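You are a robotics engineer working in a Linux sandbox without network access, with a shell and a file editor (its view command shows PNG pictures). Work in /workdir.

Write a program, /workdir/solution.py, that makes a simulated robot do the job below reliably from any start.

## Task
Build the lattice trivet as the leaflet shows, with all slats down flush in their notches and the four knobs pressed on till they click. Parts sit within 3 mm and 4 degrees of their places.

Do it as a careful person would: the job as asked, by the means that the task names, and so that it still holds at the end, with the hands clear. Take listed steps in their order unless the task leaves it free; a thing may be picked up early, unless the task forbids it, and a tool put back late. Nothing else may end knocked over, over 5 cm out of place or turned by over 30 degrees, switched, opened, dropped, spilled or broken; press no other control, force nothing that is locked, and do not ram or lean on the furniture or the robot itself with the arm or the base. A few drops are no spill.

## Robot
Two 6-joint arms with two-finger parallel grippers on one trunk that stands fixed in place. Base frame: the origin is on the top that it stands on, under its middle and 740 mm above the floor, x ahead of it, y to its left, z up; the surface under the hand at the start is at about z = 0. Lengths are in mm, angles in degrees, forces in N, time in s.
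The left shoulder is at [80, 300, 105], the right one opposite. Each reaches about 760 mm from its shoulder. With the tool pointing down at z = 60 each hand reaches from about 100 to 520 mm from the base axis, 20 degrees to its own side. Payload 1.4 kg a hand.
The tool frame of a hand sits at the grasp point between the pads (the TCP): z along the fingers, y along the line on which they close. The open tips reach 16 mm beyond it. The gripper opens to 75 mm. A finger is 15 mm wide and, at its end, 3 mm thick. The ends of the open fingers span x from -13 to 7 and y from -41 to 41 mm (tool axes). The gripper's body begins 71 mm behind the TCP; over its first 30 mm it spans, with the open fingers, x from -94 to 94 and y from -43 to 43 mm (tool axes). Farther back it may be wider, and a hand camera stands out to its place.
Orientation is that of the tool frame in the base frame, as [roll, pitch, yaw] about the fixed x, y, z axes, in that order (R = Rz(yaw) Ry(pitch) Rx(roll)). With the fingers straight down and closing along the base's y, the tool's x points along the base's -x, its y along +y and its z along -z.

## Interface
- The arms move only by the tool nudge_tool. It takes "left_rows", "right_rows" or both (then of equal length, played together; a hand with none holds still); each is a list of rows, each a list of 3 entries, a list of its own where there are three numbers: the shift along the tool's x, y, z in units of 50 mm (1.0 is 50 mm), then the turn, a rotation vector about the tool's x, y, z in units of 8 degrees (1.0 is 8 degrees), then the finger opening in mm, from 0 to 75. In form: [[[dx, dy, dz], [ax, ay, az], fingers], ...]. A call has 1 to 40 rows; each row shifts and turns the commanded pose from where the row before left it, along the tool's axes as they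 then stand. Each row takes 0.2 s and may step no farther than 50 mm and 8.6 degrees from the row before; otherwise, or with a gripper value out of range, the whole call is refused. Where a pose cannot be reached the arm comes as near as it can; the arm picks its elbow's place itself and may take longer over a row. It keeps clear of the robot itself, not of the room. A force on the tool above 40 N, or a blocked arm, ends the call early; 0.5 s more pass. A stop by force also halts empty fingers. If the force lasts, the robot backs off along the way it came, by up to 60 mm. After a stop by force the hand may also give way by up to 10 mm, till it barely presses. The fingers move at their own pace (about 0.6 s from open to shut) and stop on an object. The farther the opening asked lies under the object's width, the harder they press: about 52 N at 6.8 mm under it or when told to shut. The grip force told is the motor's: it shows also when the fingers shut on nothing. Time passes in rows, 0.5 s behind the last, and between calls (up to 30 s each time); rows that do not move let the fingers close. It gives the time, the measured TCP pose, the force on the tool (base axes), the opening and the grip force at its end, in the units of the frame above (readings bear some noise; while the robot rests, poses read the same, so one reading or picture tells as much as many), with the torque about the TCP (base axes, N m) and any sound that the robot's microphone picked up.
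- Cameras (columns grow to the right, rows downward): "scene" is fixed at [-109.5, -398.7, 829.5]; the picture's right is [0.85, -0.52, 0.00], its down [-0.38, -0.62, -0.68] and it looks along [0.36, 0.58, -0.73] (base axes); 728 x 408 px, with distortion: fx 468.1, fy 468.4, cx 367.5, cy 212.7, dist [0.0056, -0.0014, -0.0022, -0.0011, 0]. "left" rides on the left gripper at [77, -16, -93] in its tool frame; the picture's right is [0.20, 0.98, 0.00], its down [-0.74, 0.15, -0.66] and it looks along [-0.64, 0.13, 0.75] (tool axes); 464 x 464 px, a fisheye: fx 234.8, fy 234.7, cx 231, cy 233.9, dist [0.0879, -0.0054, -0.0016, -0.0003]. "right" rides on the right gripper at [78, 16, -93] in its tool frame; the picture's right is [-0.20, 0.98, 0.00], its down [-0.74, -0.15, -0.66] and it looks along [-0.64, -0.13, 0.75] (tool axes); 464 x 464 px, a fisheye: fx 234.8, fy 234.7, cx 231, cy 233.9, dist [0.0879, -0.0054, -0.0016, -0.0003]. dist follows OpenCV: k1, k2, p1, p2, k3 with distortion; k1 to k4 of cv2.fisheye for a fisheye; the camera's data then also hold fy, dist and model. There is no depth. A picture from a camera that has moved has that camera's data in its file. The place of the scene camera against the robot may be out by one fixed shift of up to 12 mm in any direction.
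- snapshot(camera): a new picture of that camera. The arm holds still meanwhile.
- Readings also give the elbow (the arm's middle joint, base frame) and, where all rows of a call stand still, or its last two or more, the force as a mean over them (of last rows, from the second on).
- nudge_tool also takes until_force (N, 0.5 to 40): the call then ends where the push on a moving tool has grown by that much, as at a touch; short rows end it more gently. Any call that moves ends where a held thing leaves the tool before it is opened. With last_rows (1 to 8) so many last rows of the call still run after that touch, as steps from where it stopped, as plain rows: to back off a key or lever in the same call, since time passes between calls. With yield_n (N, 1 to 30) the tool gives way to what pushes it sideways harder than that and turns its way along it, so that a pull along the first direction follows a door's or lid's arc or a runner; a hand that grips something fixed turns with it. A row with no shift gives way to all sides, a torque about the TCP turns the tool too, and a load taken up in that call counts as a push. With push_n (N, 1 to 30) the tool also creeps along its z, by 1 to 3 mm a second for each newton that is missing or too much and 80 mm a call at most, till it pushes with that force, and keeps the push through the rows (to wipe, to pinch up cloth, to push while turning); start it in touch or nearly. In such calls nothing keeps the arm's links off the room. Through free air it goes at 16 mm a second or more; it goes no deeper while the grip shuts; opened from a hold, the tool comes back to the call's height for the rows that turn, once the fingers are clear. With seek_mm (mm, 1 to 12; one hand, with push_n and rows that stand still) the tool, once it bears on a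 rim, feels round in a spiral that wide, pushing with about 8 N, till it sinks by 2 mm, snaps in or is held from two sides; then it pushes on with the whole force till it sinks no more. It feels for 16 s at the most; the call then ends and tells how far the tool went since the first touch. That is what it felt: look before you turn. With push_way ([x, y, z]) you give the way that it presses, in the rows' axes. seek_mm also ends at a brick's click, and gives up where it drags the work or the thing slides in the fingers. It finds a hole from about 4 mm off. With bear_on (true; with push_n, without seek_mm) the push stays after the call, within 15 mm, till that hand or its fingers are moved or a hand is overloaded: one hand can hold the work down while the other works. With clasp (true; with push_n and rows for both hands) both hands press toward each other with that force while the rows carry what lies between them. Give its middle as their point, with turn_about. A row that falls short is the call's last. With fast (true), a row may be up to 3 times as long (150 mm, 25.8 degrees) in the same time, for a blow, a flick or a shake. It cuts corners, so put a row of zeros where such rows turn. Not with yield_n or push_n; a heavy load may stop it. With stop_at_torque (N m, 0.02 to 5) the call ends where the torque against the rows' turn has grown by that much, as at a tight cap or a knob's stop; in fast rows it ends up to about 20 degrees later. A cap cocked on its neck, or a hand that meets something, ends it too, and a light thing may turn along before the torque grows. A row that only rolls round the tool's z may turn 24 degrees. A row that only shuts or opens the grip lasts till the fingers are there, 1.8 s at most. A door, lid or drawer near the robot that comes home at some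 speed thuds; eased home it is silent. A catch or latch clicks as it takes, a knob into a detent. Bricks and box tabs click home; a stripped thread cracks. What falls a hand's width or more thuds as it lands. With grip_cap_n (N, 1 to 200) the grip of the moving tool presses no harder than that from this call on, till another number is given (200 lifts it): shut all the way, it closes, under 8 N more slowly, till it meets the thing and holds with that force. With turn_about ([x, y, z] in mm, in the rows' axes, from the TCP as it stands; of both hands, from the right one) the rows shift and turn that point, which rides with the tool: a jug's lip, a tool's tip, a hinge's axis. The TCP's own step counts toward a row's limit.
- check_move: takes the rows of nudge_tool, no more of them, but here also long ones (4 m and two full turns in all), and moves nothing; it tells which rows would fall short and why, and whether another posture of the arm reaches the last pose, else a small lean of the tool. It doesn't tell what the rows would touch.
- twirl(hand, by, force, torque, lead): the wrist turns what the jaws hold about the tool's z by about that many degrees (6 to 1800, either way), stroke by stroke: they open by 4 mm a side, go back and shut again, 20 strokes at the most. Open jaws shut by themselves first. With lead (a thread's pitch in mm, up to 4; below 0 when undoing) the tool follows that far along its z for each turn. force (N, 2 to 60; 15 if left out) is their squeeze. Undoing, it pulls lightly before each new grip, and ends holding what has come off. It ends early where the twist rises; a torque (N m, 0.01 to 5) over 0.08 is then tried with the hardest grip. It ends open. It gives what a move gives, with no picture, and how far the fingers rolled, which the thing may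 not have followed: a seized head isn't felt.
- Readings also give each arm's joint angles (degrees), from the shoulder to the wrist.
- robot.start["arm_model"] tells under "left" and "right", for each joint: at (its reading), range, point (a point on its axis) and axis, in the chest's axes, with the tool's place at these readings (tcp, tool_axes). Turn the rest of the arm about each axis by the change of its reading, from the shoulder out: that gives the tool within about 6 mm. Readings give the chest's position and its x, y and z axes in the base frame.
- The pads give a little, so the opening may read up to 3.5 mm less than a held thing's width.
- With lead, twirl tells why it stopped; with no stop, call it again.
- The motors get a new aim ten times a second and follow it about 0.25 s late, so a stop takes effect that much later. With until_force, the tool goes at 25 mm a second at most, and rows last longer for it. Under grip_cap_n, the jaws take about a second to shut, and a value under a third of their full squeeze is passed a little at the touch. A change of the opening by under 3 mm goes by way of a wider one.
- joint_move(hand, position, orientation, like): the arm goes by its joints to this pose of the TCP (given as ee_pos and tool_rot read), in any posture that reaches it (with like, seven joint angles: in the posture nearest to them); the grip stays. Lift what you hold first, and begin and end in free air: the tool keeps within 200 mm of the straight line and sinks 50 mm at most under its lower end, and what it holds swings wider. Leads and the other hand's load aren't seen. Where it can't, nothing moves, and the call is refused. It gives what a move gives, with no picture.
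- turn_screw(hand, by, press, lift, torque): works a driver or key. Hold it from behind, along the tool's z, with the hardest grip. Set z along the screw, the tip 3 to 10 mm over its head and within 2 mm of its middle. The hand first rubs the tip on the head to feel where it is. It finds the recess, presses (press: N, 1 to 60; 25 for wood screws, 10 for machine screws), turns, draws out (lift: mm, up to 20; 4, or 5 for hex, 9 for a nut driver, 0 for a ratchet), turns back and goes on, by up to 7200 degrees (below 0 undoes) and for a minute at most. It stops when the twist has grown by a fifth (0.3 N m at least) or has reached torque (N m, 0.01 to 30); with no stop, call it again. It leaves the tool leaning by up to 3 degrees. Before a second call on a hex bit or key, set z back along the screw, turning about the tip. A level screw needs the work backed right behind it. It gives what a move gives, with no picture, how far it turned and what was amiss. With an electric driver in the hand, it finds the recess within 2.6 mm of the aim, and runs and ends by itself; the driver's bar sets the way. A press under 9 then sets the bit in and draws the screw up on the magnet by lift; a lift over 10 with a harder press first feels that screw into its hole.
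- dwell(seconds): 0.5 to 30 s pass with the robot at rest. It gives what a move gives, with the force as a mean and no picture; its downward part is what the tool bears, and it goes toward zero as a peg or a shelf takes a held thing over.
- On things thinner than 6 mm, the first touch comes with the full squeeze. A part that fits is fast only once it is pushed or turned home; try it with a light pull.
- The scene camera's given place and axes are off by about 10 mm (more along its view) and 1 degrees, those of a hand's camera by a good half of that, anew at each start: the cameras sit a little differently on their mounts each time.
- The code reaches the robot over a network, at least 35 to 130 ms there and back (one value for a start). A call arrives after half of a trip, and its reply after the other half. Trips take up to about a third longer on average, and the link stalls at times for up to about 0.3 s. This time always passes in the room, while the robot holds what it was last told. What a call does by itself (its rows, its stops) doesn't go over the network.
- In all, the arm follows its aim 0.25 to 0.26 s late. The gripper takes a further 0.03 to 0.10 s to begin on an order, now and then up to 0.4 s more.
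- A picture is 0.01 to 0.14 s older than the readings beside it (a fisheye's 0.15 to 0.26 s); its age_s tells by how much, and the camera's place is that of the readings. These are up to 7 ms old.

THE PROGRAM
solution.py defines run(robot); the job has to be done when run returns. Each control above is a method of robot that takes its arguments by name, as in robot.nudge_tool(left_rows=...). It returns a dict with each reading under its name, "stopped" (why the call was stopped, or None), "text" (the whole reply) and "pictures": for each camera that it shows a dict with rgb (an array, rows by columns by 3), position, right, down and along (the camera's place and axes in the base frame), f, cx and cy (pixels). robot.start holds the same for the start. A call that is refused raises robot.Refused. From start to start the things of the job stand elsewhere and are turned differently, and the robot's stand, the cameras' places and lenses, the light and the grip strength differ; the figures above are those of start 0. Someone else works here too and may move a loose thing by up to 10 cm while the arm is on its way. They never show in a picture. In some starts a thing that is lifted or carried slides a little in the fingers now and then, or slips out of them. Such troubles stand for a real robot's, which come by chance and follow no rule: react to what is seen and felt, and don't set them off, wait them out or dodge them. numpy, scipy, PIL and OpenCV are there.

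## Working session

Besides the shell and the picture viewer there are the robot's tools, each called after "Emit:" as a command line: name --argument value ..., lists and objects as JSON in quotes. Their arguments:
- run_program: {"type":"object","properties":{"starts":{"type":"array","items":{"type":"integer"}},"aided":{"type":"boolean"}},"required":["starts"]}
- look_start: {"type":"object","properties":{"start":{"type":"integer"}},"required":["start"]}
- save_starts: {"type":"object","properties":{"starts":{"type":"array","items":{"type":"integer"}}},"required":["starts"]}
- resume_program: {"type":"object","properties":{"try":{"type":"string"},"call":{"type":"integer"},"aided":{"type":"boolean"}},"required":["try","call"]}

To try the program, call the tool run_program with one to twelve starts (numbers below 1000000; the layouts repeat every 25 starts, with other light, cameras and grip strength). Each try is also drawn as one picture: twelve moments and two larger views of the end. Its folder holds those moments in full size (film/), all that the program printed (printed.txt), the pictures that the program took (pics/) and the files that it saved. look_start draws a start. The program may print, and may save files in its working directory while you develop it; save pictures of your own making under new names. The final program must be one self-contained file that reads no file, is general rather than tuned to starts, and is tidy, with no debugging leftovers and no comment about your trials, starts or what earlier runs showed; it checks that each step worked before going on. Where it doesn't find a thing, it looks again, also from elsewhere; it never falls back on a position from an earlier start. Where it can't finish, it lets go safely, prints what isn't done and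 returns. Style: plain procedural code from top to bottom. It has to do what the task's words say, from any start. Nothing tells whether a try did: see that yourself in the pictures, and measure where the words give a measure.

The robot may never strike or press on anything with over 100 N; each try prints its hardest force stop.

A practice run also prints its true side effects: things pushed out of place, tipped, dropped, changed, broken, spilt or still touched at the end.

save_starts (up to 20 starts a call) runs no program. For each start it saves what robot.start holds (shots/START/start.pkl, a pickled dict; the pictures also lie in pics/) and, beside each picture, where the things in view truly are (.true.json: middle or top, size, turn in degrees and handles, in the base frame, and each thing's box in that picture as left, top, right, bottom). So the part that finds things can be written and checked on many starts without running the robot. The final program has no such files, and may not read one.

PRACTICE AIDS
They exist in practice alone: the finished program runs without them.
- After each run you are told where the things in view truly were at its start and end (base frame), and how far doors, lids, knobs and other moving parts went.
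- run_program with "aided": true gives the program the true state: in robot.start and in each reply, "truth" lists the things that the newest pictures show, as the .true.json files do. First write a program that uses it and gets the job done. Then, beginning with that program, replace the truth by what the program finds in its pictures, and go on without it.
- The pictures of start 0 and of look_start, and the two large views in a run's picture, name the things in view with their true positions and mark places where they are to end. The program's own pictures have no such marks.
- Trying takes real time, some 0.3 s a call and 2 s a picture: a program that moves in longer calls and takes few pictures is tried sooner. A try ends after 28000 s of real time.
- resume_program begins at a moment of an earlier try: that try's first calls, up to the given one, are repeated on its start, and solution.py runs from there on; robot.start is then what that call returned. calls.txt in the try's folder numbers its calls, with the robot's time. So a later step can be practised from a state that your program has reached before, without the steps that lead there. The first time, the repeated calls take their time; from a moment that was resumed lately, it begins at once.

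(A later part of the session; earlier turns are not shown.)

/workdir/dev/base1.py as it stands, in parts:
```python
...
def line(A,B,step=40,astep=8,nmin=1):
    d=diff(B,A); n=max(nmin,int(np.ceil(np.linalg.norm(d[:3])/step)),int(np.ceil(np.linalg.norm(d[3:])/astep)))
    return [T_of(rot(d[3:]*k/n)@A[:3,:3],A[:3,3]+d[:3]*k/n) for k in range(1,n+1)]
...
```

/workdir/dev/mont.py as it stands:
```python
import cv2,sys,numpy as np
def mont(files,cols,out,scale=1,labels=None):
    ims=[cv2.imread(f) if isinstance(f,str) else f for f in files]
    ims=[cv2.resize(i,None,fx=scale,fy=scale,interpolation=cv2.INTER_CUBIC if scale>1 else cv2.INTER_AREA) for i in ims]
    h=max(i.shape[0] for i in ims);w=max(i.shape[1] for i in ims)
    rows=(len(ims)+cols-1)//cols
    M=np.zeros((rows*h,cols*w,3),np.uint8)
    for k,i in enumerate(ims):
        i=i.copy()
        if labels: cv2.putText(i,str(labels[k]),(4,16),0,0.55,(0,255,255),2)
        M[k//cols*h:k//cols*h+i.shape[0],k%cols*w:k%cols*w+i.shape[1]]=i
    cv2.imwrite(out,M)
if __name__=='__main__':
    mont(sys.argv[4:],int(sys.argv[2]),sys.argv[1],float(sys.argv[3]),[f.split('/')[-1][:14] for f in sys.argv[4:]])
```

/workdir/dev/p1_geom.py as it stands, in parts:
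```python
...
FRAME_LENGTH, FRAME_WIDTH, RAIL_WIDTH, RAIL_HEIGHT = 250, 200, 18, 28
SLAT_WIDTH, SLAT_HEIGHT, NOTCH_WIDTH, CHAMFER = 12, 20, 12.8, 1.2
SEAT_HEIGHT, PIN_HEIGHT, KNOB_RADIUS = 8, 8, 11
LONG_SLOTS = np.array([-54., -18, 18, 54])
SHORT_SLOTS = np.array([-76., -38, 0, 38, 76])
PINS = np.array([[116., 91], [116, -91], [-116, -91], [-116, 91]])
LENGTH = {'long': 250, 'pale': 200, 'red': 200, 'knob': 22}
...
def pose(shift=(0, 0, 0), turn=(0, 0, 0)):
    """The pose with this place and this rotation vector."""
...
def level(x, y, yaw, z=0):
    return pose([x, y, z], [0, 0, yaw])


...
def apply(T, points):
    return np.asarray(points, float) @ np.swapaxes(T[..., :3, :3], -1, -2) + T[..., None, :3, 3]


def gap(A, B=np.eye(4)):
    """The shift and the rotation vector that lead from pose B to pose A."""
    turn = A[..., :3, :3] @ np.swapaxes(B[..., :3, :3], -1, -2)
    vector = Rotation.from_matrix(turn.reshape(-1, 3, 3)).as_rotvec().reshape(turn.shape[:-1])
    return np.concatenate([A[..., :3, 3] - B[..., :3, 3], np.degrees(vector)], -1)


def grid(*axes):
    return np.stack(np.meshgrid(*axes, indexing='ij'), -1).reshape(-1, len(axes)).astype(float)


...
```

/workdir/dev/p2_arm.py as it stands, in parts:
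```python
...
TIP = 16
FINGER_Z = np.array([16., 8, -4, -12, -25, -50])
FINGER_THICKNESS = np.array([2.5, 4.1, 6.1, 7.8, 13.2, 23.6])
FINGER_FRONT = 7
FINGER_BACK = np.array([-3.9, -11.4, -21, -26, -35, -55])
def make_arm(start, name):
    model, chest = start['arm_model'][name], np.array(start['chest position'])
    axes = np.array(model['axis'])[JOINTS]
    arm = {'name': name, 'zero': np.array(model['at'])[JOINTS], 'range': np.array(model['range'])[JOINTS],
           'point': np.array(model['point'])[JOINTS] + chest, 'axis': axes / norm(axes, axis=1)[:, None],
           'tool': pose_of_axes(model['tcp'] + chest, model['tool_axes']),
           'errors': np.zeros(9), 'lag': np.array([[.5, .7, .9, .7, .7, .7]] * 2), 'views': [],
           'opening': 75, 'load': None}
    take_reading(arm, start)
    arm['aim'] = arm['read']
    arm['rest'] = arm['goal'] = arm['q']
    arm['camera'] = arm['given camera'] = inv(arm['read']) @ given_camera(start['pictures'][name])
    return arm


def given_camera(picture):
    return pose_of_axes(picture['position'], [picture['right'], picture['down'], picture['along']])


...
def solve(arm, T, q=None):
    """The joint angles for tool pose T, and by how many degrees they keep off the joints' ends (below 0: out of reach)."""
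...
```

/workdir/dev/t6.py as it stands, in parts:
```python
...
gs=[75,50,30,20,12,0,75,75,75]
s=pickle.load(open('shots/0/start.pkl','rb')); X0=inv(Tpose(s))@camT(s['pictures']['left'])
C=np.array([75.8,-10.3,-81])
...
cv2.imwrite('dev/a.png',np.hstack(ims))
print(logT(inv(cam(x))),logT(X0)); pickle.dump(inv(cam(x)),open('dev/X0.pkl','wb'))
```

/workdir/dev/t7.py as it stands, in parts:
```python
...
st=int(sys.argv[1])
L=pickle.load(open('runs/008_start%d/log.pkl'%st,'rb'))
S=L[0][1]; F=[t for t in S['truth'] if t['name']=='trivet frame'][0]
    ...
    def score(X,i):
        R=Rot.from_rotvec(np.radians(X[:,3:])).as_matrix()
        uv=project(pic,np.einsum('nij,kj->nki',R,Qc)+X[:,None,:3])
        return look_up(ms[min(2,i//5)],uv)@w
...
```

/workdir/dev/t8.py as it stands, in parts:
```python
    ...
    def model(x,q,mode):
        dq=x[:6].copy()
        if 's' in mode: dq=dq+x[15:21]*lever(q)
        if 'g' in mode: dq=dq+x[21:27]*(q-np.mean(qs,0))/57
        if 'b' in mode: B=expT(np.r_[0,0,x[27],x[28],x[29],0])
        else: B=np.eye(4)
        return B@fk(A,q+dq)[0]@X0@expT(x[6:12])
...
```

View /workdir/dev/a.png

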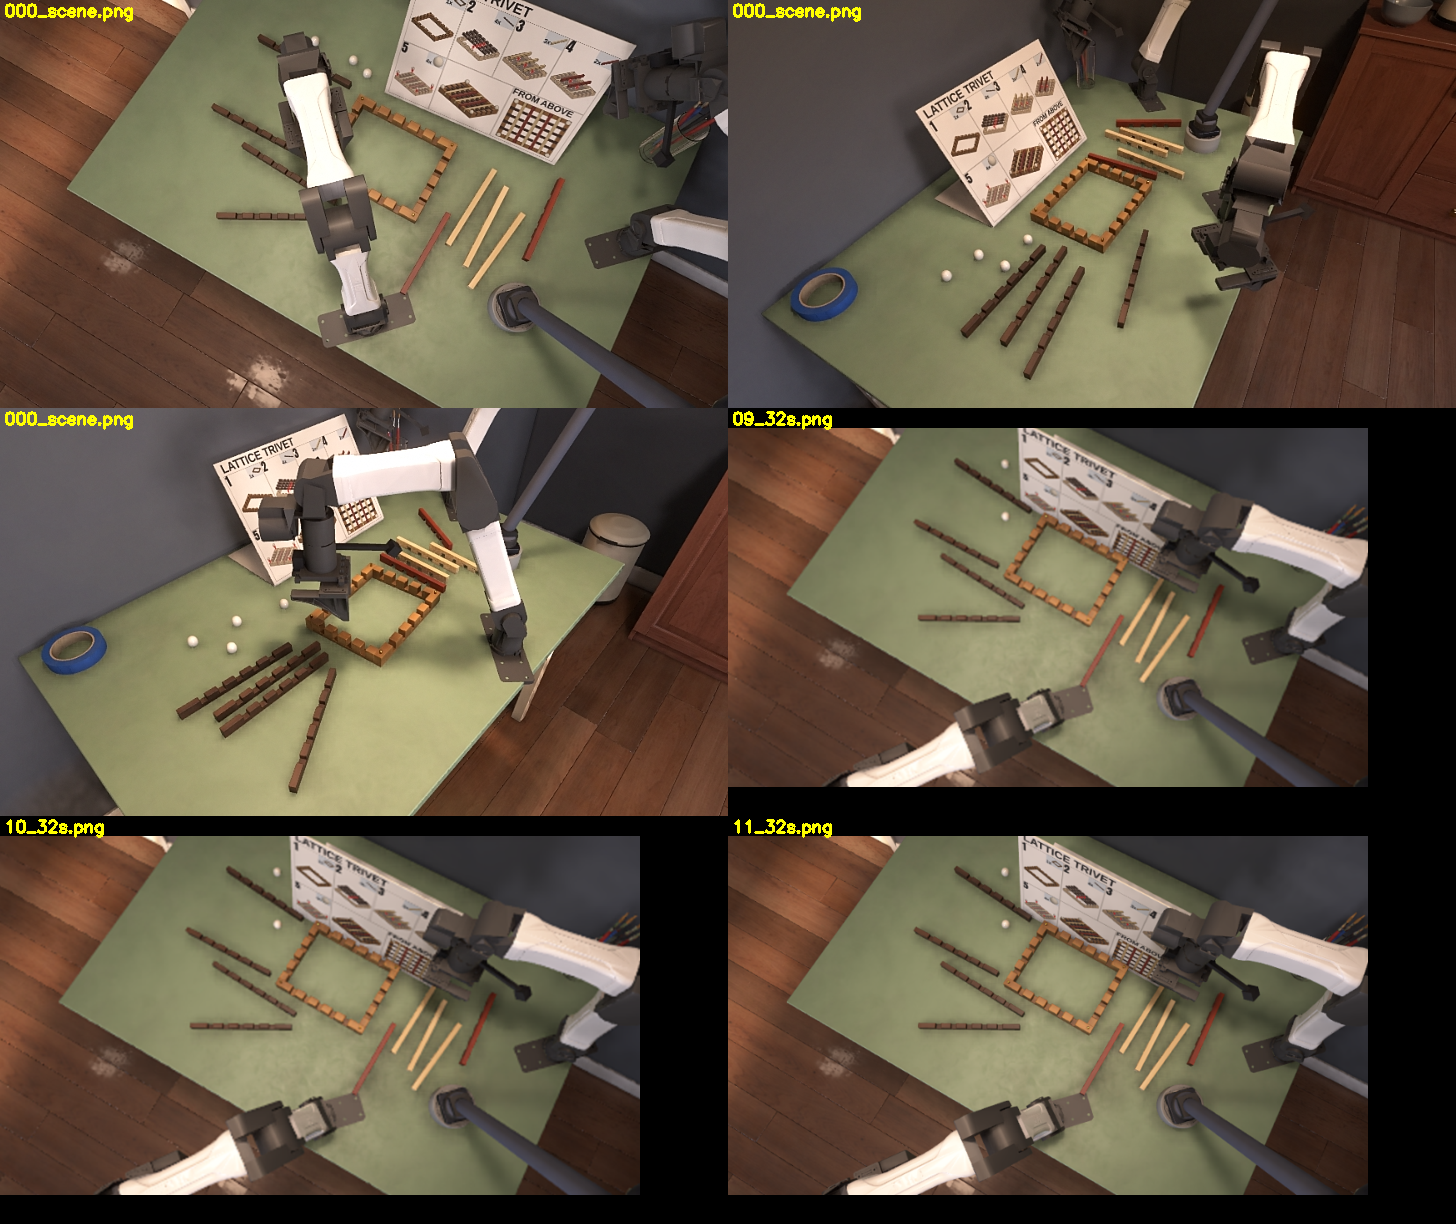

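```bash
cd /workdir
cat > dev/p3_see.py <<'E'
# ---------------------------------------------------------------- shapes

def notched_bar(length, width, height, notches, floor):
    """Edges and solid boxes (low corner, high corner) of a bar along x whose notches open upwards."""
    half, lip = NOTCH_WIDTH / 2, height - CHAMFER
    outline = [(-length / 2, 0), (-length / 2, height)]
    for x in notches:
        outline += [(x - half - CHAMFER, height), (x - half, lip), (x - half, floor),
                    (x + half, floor), (x + half, lip), (x + half + CHAMFER, height)]
    outline += [(length / 2, height), (length / 2, 0)]
    edges = []
    for (x0, z0), (x1, z1) in zip(outline, outline[1:] + outline[:1]):
        edges += [[[x0, y, z0], [x1, y, z1]] for y in (-width / 2, width / 2)]
        edges += [[[x0, -width / 2, z0], [x0, width / 2, z0]]] * (z0 != lip)
    teeth = zip([-length / 2, *(notches + half)], [*(notches - half), length / 2])
    boxes = [[[a, -width / 2, 0], [b, width / 2, height]] for a, b in teeth]
    return {'edges': np.array(edges), 'boxes': np.array(boxes + [[[-length / 2, -width / 2, 0], [length / 2, width / 2, floor]]])}


def placed(shape, T):
    """The shape at pose T, which turns it by right angles only."""
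    return {'edges': apply(T, shape['edges']), 'boxes': np.sort(apply(T, shape['boxes']), axis=1)}


def joined(shapes):
    return {key: np.concatenate([shape[key] for shape in shapes]) for key in ('edges', 'boxes')}


def frame_shape():
    side = notched_bar(FRAME_LENGTH, RAIL_WIDTH, RAIL_HEIGHT, SHORT_SLOTS, SEAT_HEIGHT)
    end = notched_bar(FRAME_WIDTH - 2 * RAIL_WIDTH, RAIL_WIDTH, RAIL_HEIGHT, LONG_SLOTS, SEAT_HEIGHT)
    return joined([placed(side, level(0, y, 0)) for y in (PINS[0, 1], -PINS[0, 1])]
                  + [placed(end, level(x, 0, 90)) for x in (PINS[0, 0], -PINS[0, 0])])


def finger_lines(opening, side):
    """The front outer edge and the back inner edge of a finger, in the tool's axes."""
    front = np.column_stack([0 * FINGER_Z + FINGER_FRONT, side * (opening / 2 + FINGER_THICKNESS), FINGER_Z])
    return front, np.column_stack([FINGER_BACK, 0 * FINGER_Z + side * opening / 2, FINGER_Z])


def finger_shape(opening):
    lines = [line for side in (-1, 1) for line in finger_lines(opening, side)]
    edges = [[a, b] for line in lines for a, b in zip(line[:4], line[1:5])]
    return {'edges': np.array(edges), 'boxes': np.zeros((0, 2, 3))}


FRAME = frame_shape()
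SHORT_SLAT = placed(notched_bar(LENGTH['pale'], SLAT_WIDTH, SLAT_HEIGHT, LONG_SLOTS, SLAT_HEIGHT / 2),
                    pose([0, 0, SLAT_HEIGHT], [180, 0, 0]))
SHAPES = {'long': notched_bar(LENGTH['long'], SLAT_WIDTH, SLAT_HEIGHT, SHORT_SLOTS, SLAT_HEIGHT / 2),
          'pale': SHORT_SLAT, 'red': SHORT_SLAT}


def edge_points(edges, spacing):
    """Points along the edges, with the direction of the edge at each."""
    points, ways = [], []
    for a, b in edges:
        length = norm(b - a)
        count = int((length - 2) / spacing) + 1 if length > 3 else 0
        points += [a + (b - a) * (1 + (i + .5) / count * (length - 2)) / length for i in range(count)]
        ways += [(b - a) / length] * count
    return np.array(points), np.array(ways)


def hidden(points, eye, boxes):
    sight = (eye - points + 1e-9)[:, None]
    a, b = (boxes[:, 0] + .15 - points[:, None]) / sight, (boxes[:, 1] - .15 - points[:, None]) / sight
    enter, leave = np.minimum(a, b).max(2), np.maximum(a, b).min(2)
    return ((leave > enter) & (leave > 0) & (enter < 1)).any(1)


# ---------------------------------------------------------------- pictures

def project(view, points):
    """Pixels of points given in the camera's axes."""
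    k = view['dist']
    if view['model'] == 'fisheye':
        radius = norm(points[..., :2], axis=-1, keepdims=True) + 1e-9
        angle = np.minimum(np.arctan2(radius, points[..., 2:]), 1.6)
        flat = points[..., :2] / radius * angle * np.polyval([*k[3::-1], 1], angle ** 2)
    else:
        flat = points[..., :2] / np.maximum(points[..., 2:], 1)
        square = np.minimum((flat ** 2).sum(-1, keepdims=True), 2)
        tangential = np.array([k[3], k[2]])
        flat = flat * (np.polyval([k[4], k[1], k[0], 1], square) + 2 * flat @ tangential[:, None]) + square * tangential
    return flat * [view['f'], view['fy']] + [view['cx'], view['cy']]


def look_up(image, pixels):
    flat = pixels.reshape(-1, 2).astype(np.float32)
    rows = np.resize(flat, (len(flat) // 1024 + 1, 1024, 2))
    values = cv2.remap(image, rows, None, cv2.INTER_LINEAR, borderValue=0).reshape((-1,) + image.shape[2:])
    return values[:len(flat)].reshape(pixels.shape[:-1] + image.shape[2:])


def blurred(image, sigma):
    return cv2.GaussianBlur(image.astype(np.float32), (0, 0), sigma)


def open_pixels(view, camera=None, opening=0):
    """1 where a picture shows the room, 0 at its rim and where it shows the camera's own hand."""
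    mask = np.zeros(view['rgb'].shape[:2], np.uint8)
    mask[3:-3, 3:-3] = 1
    if camera is not None:
        rows, columns = np.indices(mask.shape)
        mask[np.hypot(columns - view['cx'], rows - view['cy']) > 1.1 * view['f']] = 0
        body = np.array([[FINGER_FRONT, y, z] for z in (-42, -200) for y in range(-90, 91, 10)])
        fingers = [np.vstack([*finger_lines(opening, side), [[FINGER_FRONT, side * opening / 2, TIP]]]) for side in (-1, 1)]
        for outline in [body] + fingers:
            hull = cv2.convexHull(np.round(project(view, apply(inv(camera), outline))).astype(np.int32))
            cv2.fillPoly(mask, [hull], 0)
            cv2.polylines(mask, [hull], True, 0, 7)
    return mask.astype(np.float32)


def pixels_and_normals(view, T, points, ways):
    pixels = project(view, apply(T, points))
    along = project(view, apply(T, points + ways)) - pixels
    length = norm(along, axis=-1, keepdims=True) + 1e-9
    return pixels, along[..., ::-1] * [-1, 1] / length, length[..., 0]


def nearest_edges(image, pixels, normals, reach):
    """How far along each normal the best colour edge lies, and how strong it is."""
    offsets = np.arange(-reach - 1, reach + 1.01, .5)
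    profile = look_up(image, pixels[:, None] + normals[:, None] * offsets[:, None])
    slope = norm(profile[:, 2:] - profile[:, :-2], axis=2)
    before, here, after = slope[:, :-2], slope[:, 1:-1], slope[:, 2:]
    offsets = offsets[2:-2]
    peaks = here * (here >= before) * (here >= after)
    best = np.arange(len(pixels)), np.argmax(peaks * np.exp(-(offsets / reach) ** 2), 1)
    fine = (before[best] - after[best]) / (before[best] - 2 * here[best] + after[best] - 1e-9)
    return offsets[best[1]] + np.clip(fine, -2, 2) / 4, peaks[best]


def fit_outline(view, outline, T, spread, reaches=(4, 3, 2, 1.5, 1.5)):
    """Draws an outline onto the picture's edges, starting at pose T in the camera's axes.

    outline(eye) gives the points that are in sight and their directions. spread tells how far the pose may be off
    along and about its own axes. Returns the pose and how many points, and which share of them, lie on an edge.
    """
    image, change = blurred(view['rgb'], .6), np.zeros(6)
    for reach in reaches:
        now = T @ pose(change[:3], change[3:])
        points, ways = outline(inv(now)[:3, 3])
        pixels, normals, length = pixels_and_normals(view, now, points, ways)
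        usable = (look_up(view['open'], pixels) > .99) & (length > .2)
        if usable.sum() < 8:
            return now, 0, 0
        points, pixels, normals = points[usable], pixels[usable], normals[usable]
        offsets, strength = nearest_edges(image, pixels, normals, reach)
        weights = np.clip((strength - 4) / 16, 0, 1)
        probes = change + np.eye(6) * .01
        moved = project(view, apply(T @ pose(probes[:, :3], probes[:, 3:]), points))
        J, step = ((moved - pixels) * normals).sum(-1).T / .01, np.zeros(6)
        prior = np.diag(1 / np.square(spread))
        for _ in range(6):
            trust = weights / (1 + ((J @ step - offsets) / (reach / 4)) ** 2)
            step = np.linalg.solve((J.T * trust) @ J + prior, (J.T * trust) @ offsets - prior @ change)
        change = change + step
    hits = (abs(J @ step - offsets) < .7) & (weights > .1)
    return T @ pose(change[:3], change[3:]), hits.sum(), hits.mean()


def outline_of(shape, cover=None, spacing=2):
    """The outline of a shape for fit_outline; cover is a further shape that hides parts of it."""
    points, ways = edge_points(shape['edges'], spacing)
    boxes = joined([shape, cover])['boxes'] if cover else shape['boxes']

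    def in_sight(eye):
        seen = ~hidden(points, eye, boxes)
        return points[seen], ways[seen]
    return in_sight


def search(score, spread, rounds=15, count=300):
    """The six numbers that score best, found by drawing ever closer around the best of each round."""
    random = np.random.default_rng(0)
    mean, cover = np.zeros(6), np.diag(np.square(spread, dtype=float))
    for done in range(rounds):
        draws = random.multivariate_normal(mean, cover, count)
        best = draws[np.argsort(-score(draws, done / rounds))[:count // 10]]
        cover = .7 * (best - mean).T @ (best - mean) / len(best) + .3 * cover
        mean = best.mean(0)
    return mean


def camera_on_hand(arm, views):
    """Where the hand's camera truly sits, from the open fingers, which stay put while the room goes by."""
    view = dict(views[0], rgb=np.mean([view['rgb'] for view in views], 0))
    view['open'] = open_pixels(view)
    shape = finger_shape(75)
    points, ways = edge_points(shape['edges'], 2)
    shifts = grid(np.arange(-15, 16, 1.2), np.arange(-15, 16, 1.2), np.arange(-24, 13, 2))
    poses = inv(arm['given camera']) @ pose(shifts)
    pixels, normals, _ = pixels_and_normals(view, poses, points, ways)
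    image = blurred(np.log(view['rgb'] + 8), 1)
    steps = norm(look_up(image, pixels + 2 * normals) - look_up(image, pixels - 2 * normals), axis=-1)
    T, _, share = fit_outline(view, outline_of(shape, spacing=1), poses[np.argmax(np.sqrt(steps).sum(1))],
                              [5, 5, 5, .6, .6, .6], (3, 2, 2, 1.5, 1.5))
    return inv(T), share


E
cat > dev/env.py <<'E'
import sys,glob,json,pickle,time; sys.path.insert(0,'dev')
for f in sorted(glob.glob('dev/p[0-9]_*.py')): exec(compile(open(f).read(),f,'exec'),globals())
from mont import mont
np.set_printoptions(precision=2, suppress=True, linewidth=200)
def draw(view,uv,scale=2,col=(0,255,255),im=None):
    if im is None: im=cv2.resize(np.ascontiguousarray(view['rgb'][...,::-1]).astype(np.uint8),None,fx=scale,fy=scale,interpolation=cv2.INTER_CUBIC)
    for u,v in np.reshape(uv,(-1,2)):
        x,y=int(round((u+.5)*scale-.5)),int(round((v+.5)*scale-.5))
        if 0<=x<im.shape[1] and 0<=y<im.shape[0]: im[y,x]=col; im[y,min(x+1,im.shape[1]-1)]=col
    return im
def truth(n):
    th={}
    for k in (n%25,n%25+25):
        for f in glob.glob('shots/%d/pics/*.true.json'%k):
            for t in json.load(open(f))['things']: th[(t['name'],tuple(t['centre']))]=t
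    for d in glob.glob('runs/011_start*'):
        if int(d.split('start')[1])%25==n%25:
            for tag,e in pickle.load(open(d+'/log.pkl','rb'))[:9]:
                for t in (e.get('truth') or []): th[(t['name'],tuple(t['centre']))]=t
    return list(th.values())
E
python3 - <<'E'
exec(open('dev/env.py').read())
ims=[]
for d in sorted(glob.glob('runs/011_*')):
    L=pickle.load(open(d+'/log.pkl','rb')); s=L[0][1]['s']
    for h in('left','right'):
        A=make_arm(s,h); V=[e['pic'] for t,e in L if t=='pic' and e['arm']==h]
        if h=='right': V.append(s['pictures'][h])
        t=time.time(); X,sh=camera_on_hand(A,V); X2,_=camera_on_hand(A,V[:2])
        print(d,h,gap(X,A['given camera']),round(sh,2),gap(inv(X2),inv(X)),round(time.time()-t,1))
        v=dict(V[0],rgb=np.mean([v['rgb'] for v in V],0)); m=open_pixels(v,X,75); v['rgb']=np.clip(v['rgb']*1.4,0,255)
        im=draw(v,project(v,apply(inv(X),edge_points(finger_shape(75)['edges'],2)[0])),1); c,_=cv2.findContours(m.astype(np.uint8),cv2.RETR_LIST,cv2.CHAIN_APPROX_NONE); cv2.drawContours(im,c,-1,(0,0,255))
        if h=='left' or len(ims)<4: ims.append(im)
mont(ims[:8],4,'dev/a.png')
print(gap(pickle.load(open('dev/X0.pkl','rb')),make_arm(pickle.load(open('shots/0/start.pkl','rb')),'left')['given camera']))
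E
```

```text
runs/011_start0 left [-2.95  3.91 13.51 -0.57 -0.25 -0.15] 0.98 [ 0.02 -0.02  0.03 -0.02 -0.02  0.  ] 1.9
runs/011_start0 right [-3.36 -4.47  2.81  0.43  0.4  -0.11] 0.95 [ 0.02  0.01  0.01 -0.01 -0.01  0.03] 1.7
runs/011_start110 left [ 2.91 -0.82 -0.66 -0.27 -0.25 -0.36] 0.92 [ 0.04  0.03  0.01  0.05 -0.03  0.01] 1.6
runs/011_start110 right [ 3.49  0.47  4.85 -0.02 -0.2   0.44] 0.93 [ 0.01  0.02 -0.02 -0.01 -0.02  0.03] 1.6
runs/011_start13 left [ 6.44 -1.99 -1.52 -0.12 -0.2  -0.3 ] 0.96 [-0.02  0.04 -0.31  0.07 -0.14 -0.08] 1.8
runs/011_start13 right [-1.29 -0.59 -7.17  0.07 -0.22  0.29] 0.95 [ 0.02  0.08 -0.1  -0.04  0.01 -0.  ] 1.6
runs/011_start21 left [-9.95  1.32  9.33  0.11  0.41 -0.4 ] 0.92 [-0.01 -0.11  0.14  0.17  0.04 -0.05] 1.6
runs/011_start21 right [-0.26  3.27  4.55 -0.04 -0.39  0.45] 0.92 [-0.    0.03 -0.03 -0.03  0.01 -0.01] 1.8
runs/011_start22 left [-5.47  2.22 12.66  0.22  0.16 -0.57] 0.99 [-0.03  0.04 -0.13  0.    0.06 -0.01] 1.6
runs/011_start22 right [-0.27 -0.2   3.27  0.24  0.24  0.22] 0.93 [ 0.02  0.02 -0.05 -0.03 -0.01 -0.01] 1.6
runs/011_start224 left [10.62  1.35 -3.04 -0.32 -0.14 -0.38] 0.93 [-0.    0.11 -0.24 -0.04 -0.03 -0.01] 1.9
runs/011_start224 right [-7.2   6.3   1.65  0.27 -0.18  0.1 ] 0.92 [ 0.02  0.01 -0.05 -0.01 -0.01 -0.01] 1.6
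runs/011_start305 left [ 0.6   2.09  2.24 -0.08 -0.12 -0.38] 0.92 [ 0.03  0.03 -0.06  0.02 -0.05 -0.01] 1.6
runs/011_start305 right [ 1.21  4.58  5.16  0.1  -0.22  0.29] 0.92 [ 0.    0.01  0.01 -0.02 -0.    0.02] 1.6
runs/011_start420 left [ 5.96 -2.38 -4.96 -0.27 -0.37 -0.41] 0.91 [-0.05  0.1  -0.38  0.08 -0.   -0.04] 1.5
runs/011_start420 right [2.09 1.42 0.03 0.22 0.18 0.4 ] 0.91 [ 0.01  0.05 -0.06 -0.02 -0.01 -0.  ] 1.7
[-3.14  4.94 13.39 -0.46 -0.    0.33]
```

View /workdir/dev/a.png

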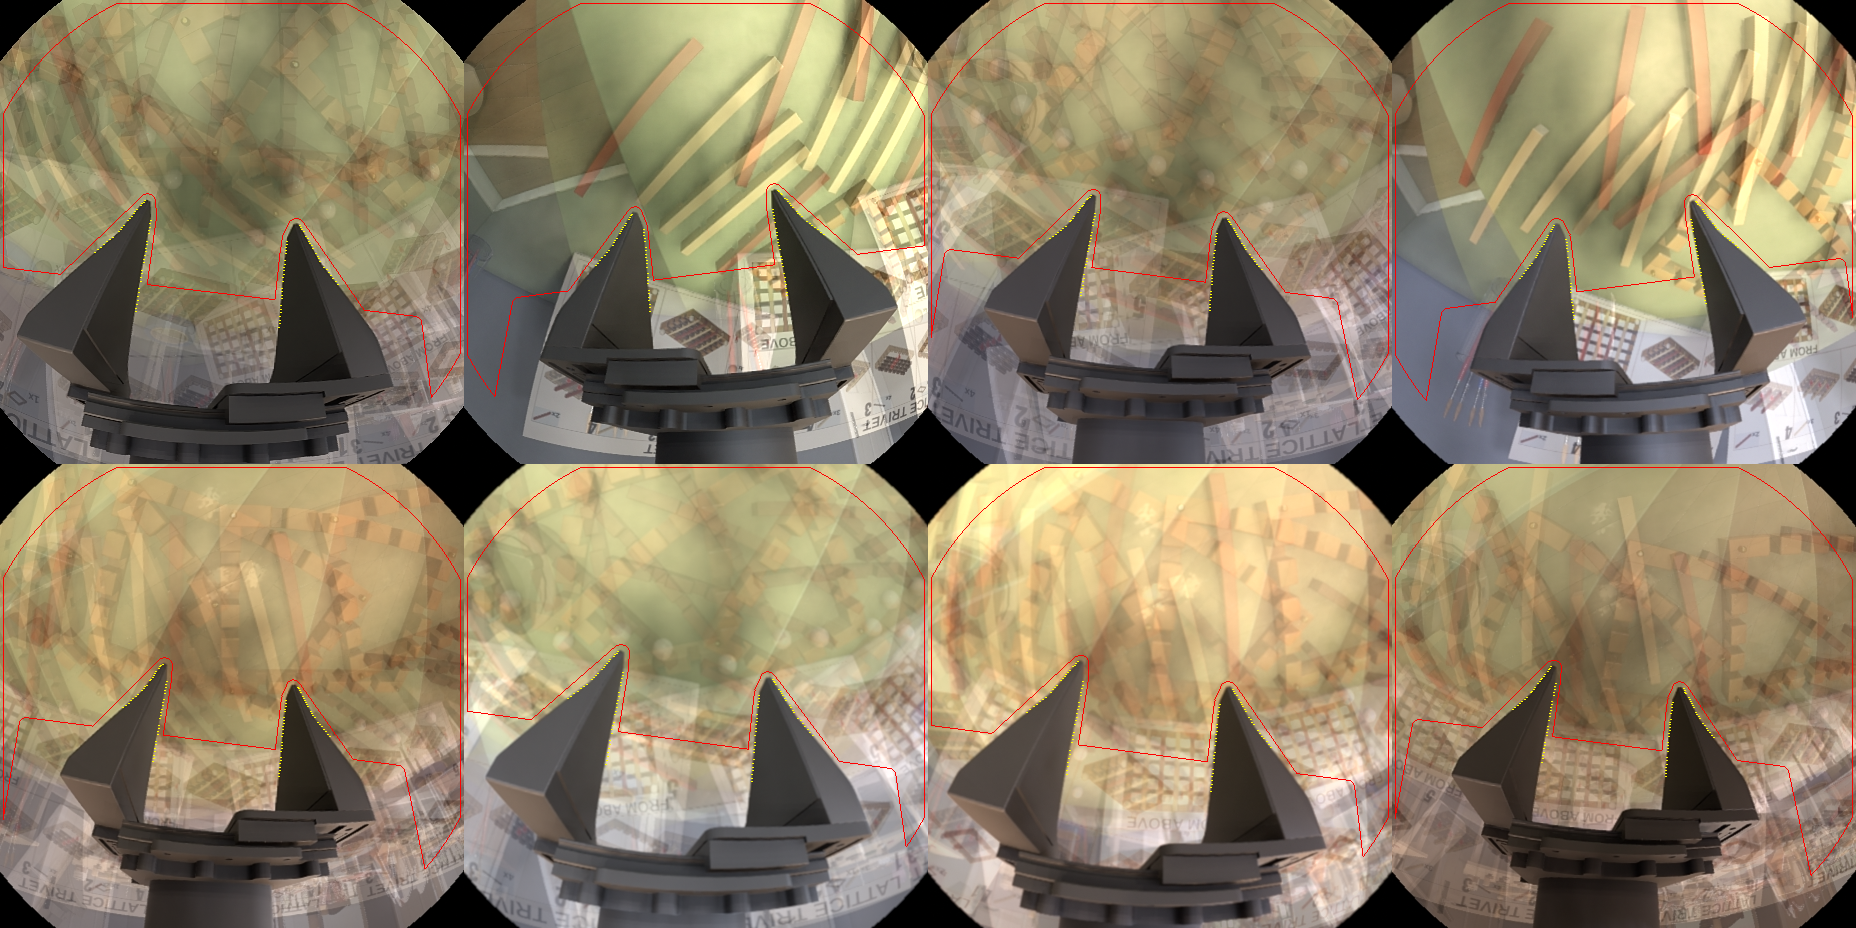

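```bash
cd /workdir; python3 - <<'E'
import re
s=open('dev/p3_see.py').read()
a=s.index("        body = np.array([[FINGER_FRONT"); b=s.index("    return mask.astype(np.float32)")
s=s[:a]+'''        body = [[FINGER_FRONT, y * way, z] for z, way in ((-46, 1), (-250, -1)) for y in range(-90, 91, 10)]
        outlines = [np.round(project(view, apply(inv(camera), body))).astype(np.int32)]
        for side in (-1, 1):
            corners = np.vstack([*finger_lines(opening, side), [[FINGER_FRONT, side * opening / 2, TIP]]])
            outlines.append(cv2.convexHull(np.round(project(view, apply(inv(camera), corners))).astype(np.int32)))
        for outline in outlines:
            cv2.fillPoly(mask, [outline], 0)
            cv2.polylines(mask, [outline], True, 0, 5)
'''+s[b:]
s=s.replace("grid(np.arange(-15, 16, 1.2), np.arange(-15, 16, 1.2), np.arange(-24, 13, 2))","grid(np.arange(-20, 21, 1.3), np.arange(-13, 14, 1.3), np.arange(-22, 21, 2))")
s=s.replace("""    pixels, normals, _ = pixels_and_normals(view, poses, points, ways)
    image = blurred(np.log""","""    pixels, normals, _ = pixels_and_normals(view, poses, points, ways)
    image = blurred(np.log""").replace("points, ways = edge_points(shape['edges'], 2)\n    shifts","points, ways = edge_points(shape['edges'], 4)\n    shifts")
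open('dev/p3_see.py','w').write(s)
E
python3 - <<'E'
exec(open('dev/env.py').read())
ims=[]
for d in sorted(glob.glob('runs/011_*')):
    L=pickle.load(open(d+'/log.pkl','rb')); s=L[0][1]['s']; A=make_arm(s,'left')
    V=[e['pic'] for t,e in L if t=='pic' and e['arm']=='left']; X,_=camera_on_hand(A,V); m=open_pixels(V[0],X,75)
    F=[];tabs=[]
    for v in V[:6]:
        P=np.c_[grid(np.arange(100,480,1.5),np.arange(-150,650,1.5))]; P=np.c_[P,0*P[:,0]+15]
        C=given_camera(v)@inv(A['given camera'])@X; Pc=apply(inv(C),P); uv=project(v,Pc); ok=(look_up(m,uv)>.99)&(norm(Pc,axis=1)<380)
        f=np.log(blurred(v['rgb'],.7)+4); c=look_up(f,uv[ok]); rb=c[:,[0,2]]-c[:,1:2]
        g=(rb[:,0]<.15)&(rb.sum(1)<-.25); t=np.median(rb[g],0); tabs.append(np.r_[t,np.exp(np.median(c[g,1]))]); F.append(np.c_[rb-t,c[:,1]-np.median(c[g,1])])
    F=np.vstack(F); print(d,np.mean(tabs,0),np.std(tabs,0))
    for ax,lo,hi in((1,-1,.8),(2,-2.2,1)):
        H=np.histogram2d(-F[:,ax],F[:,0],bins=(220,220),range=((-hi,-lo),(-.4,1.4)))[0]; im=cv2.applyColorMap(np.clip(np.log1p(H)*45,0,255).astype(np.uint8),cv2.COLORMAP_JET); im=cv2.resize(im,(440,440))
        for x in(0,.5,1): cv2.line(im,(int((x+.4)/1.8*440),0),(int((x+.4)/1.8*440),440),(255,255,255))
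        for y in np.arange(-2,1,.5): cv2.line(im,(0,int((hi-y)/(hi-lo)*440)),(440,int((hi-y)/(hi-lo)*440)),(255,255,255) if y==0 else (128,128,128))
        ims.append(im)
mont(ims,4,'dev/a.png',.9)
E
```

```text
runs/011_start0 [ -0.03  -0.31 110.48] [ 0.    0.   11.07]
runs/011_start110 [  0.02  -0.31 112.8 ] [ 0.01  0.01 12.18]
runs/011_start13 [  0.03  -0.35 147.53] [0.   0.   5.52]
runs/011_start21 [ -0.01  -0.32 134.55] [0.02 0.02 8.16]
runs/011_start22 [  0.04  -0.35 169.93] [ 0.    0.   14.54]
runs/011_start224 [  0.03  -0.32 127.58] [ 0.   0.  11.5]
runs/011_start305 [  0.01  -0.33 132.88] [0.   0.   9.08]
runs/011_start420 [  0.01  -0.32 134.84] [ 0.    0.01 10.94]
```

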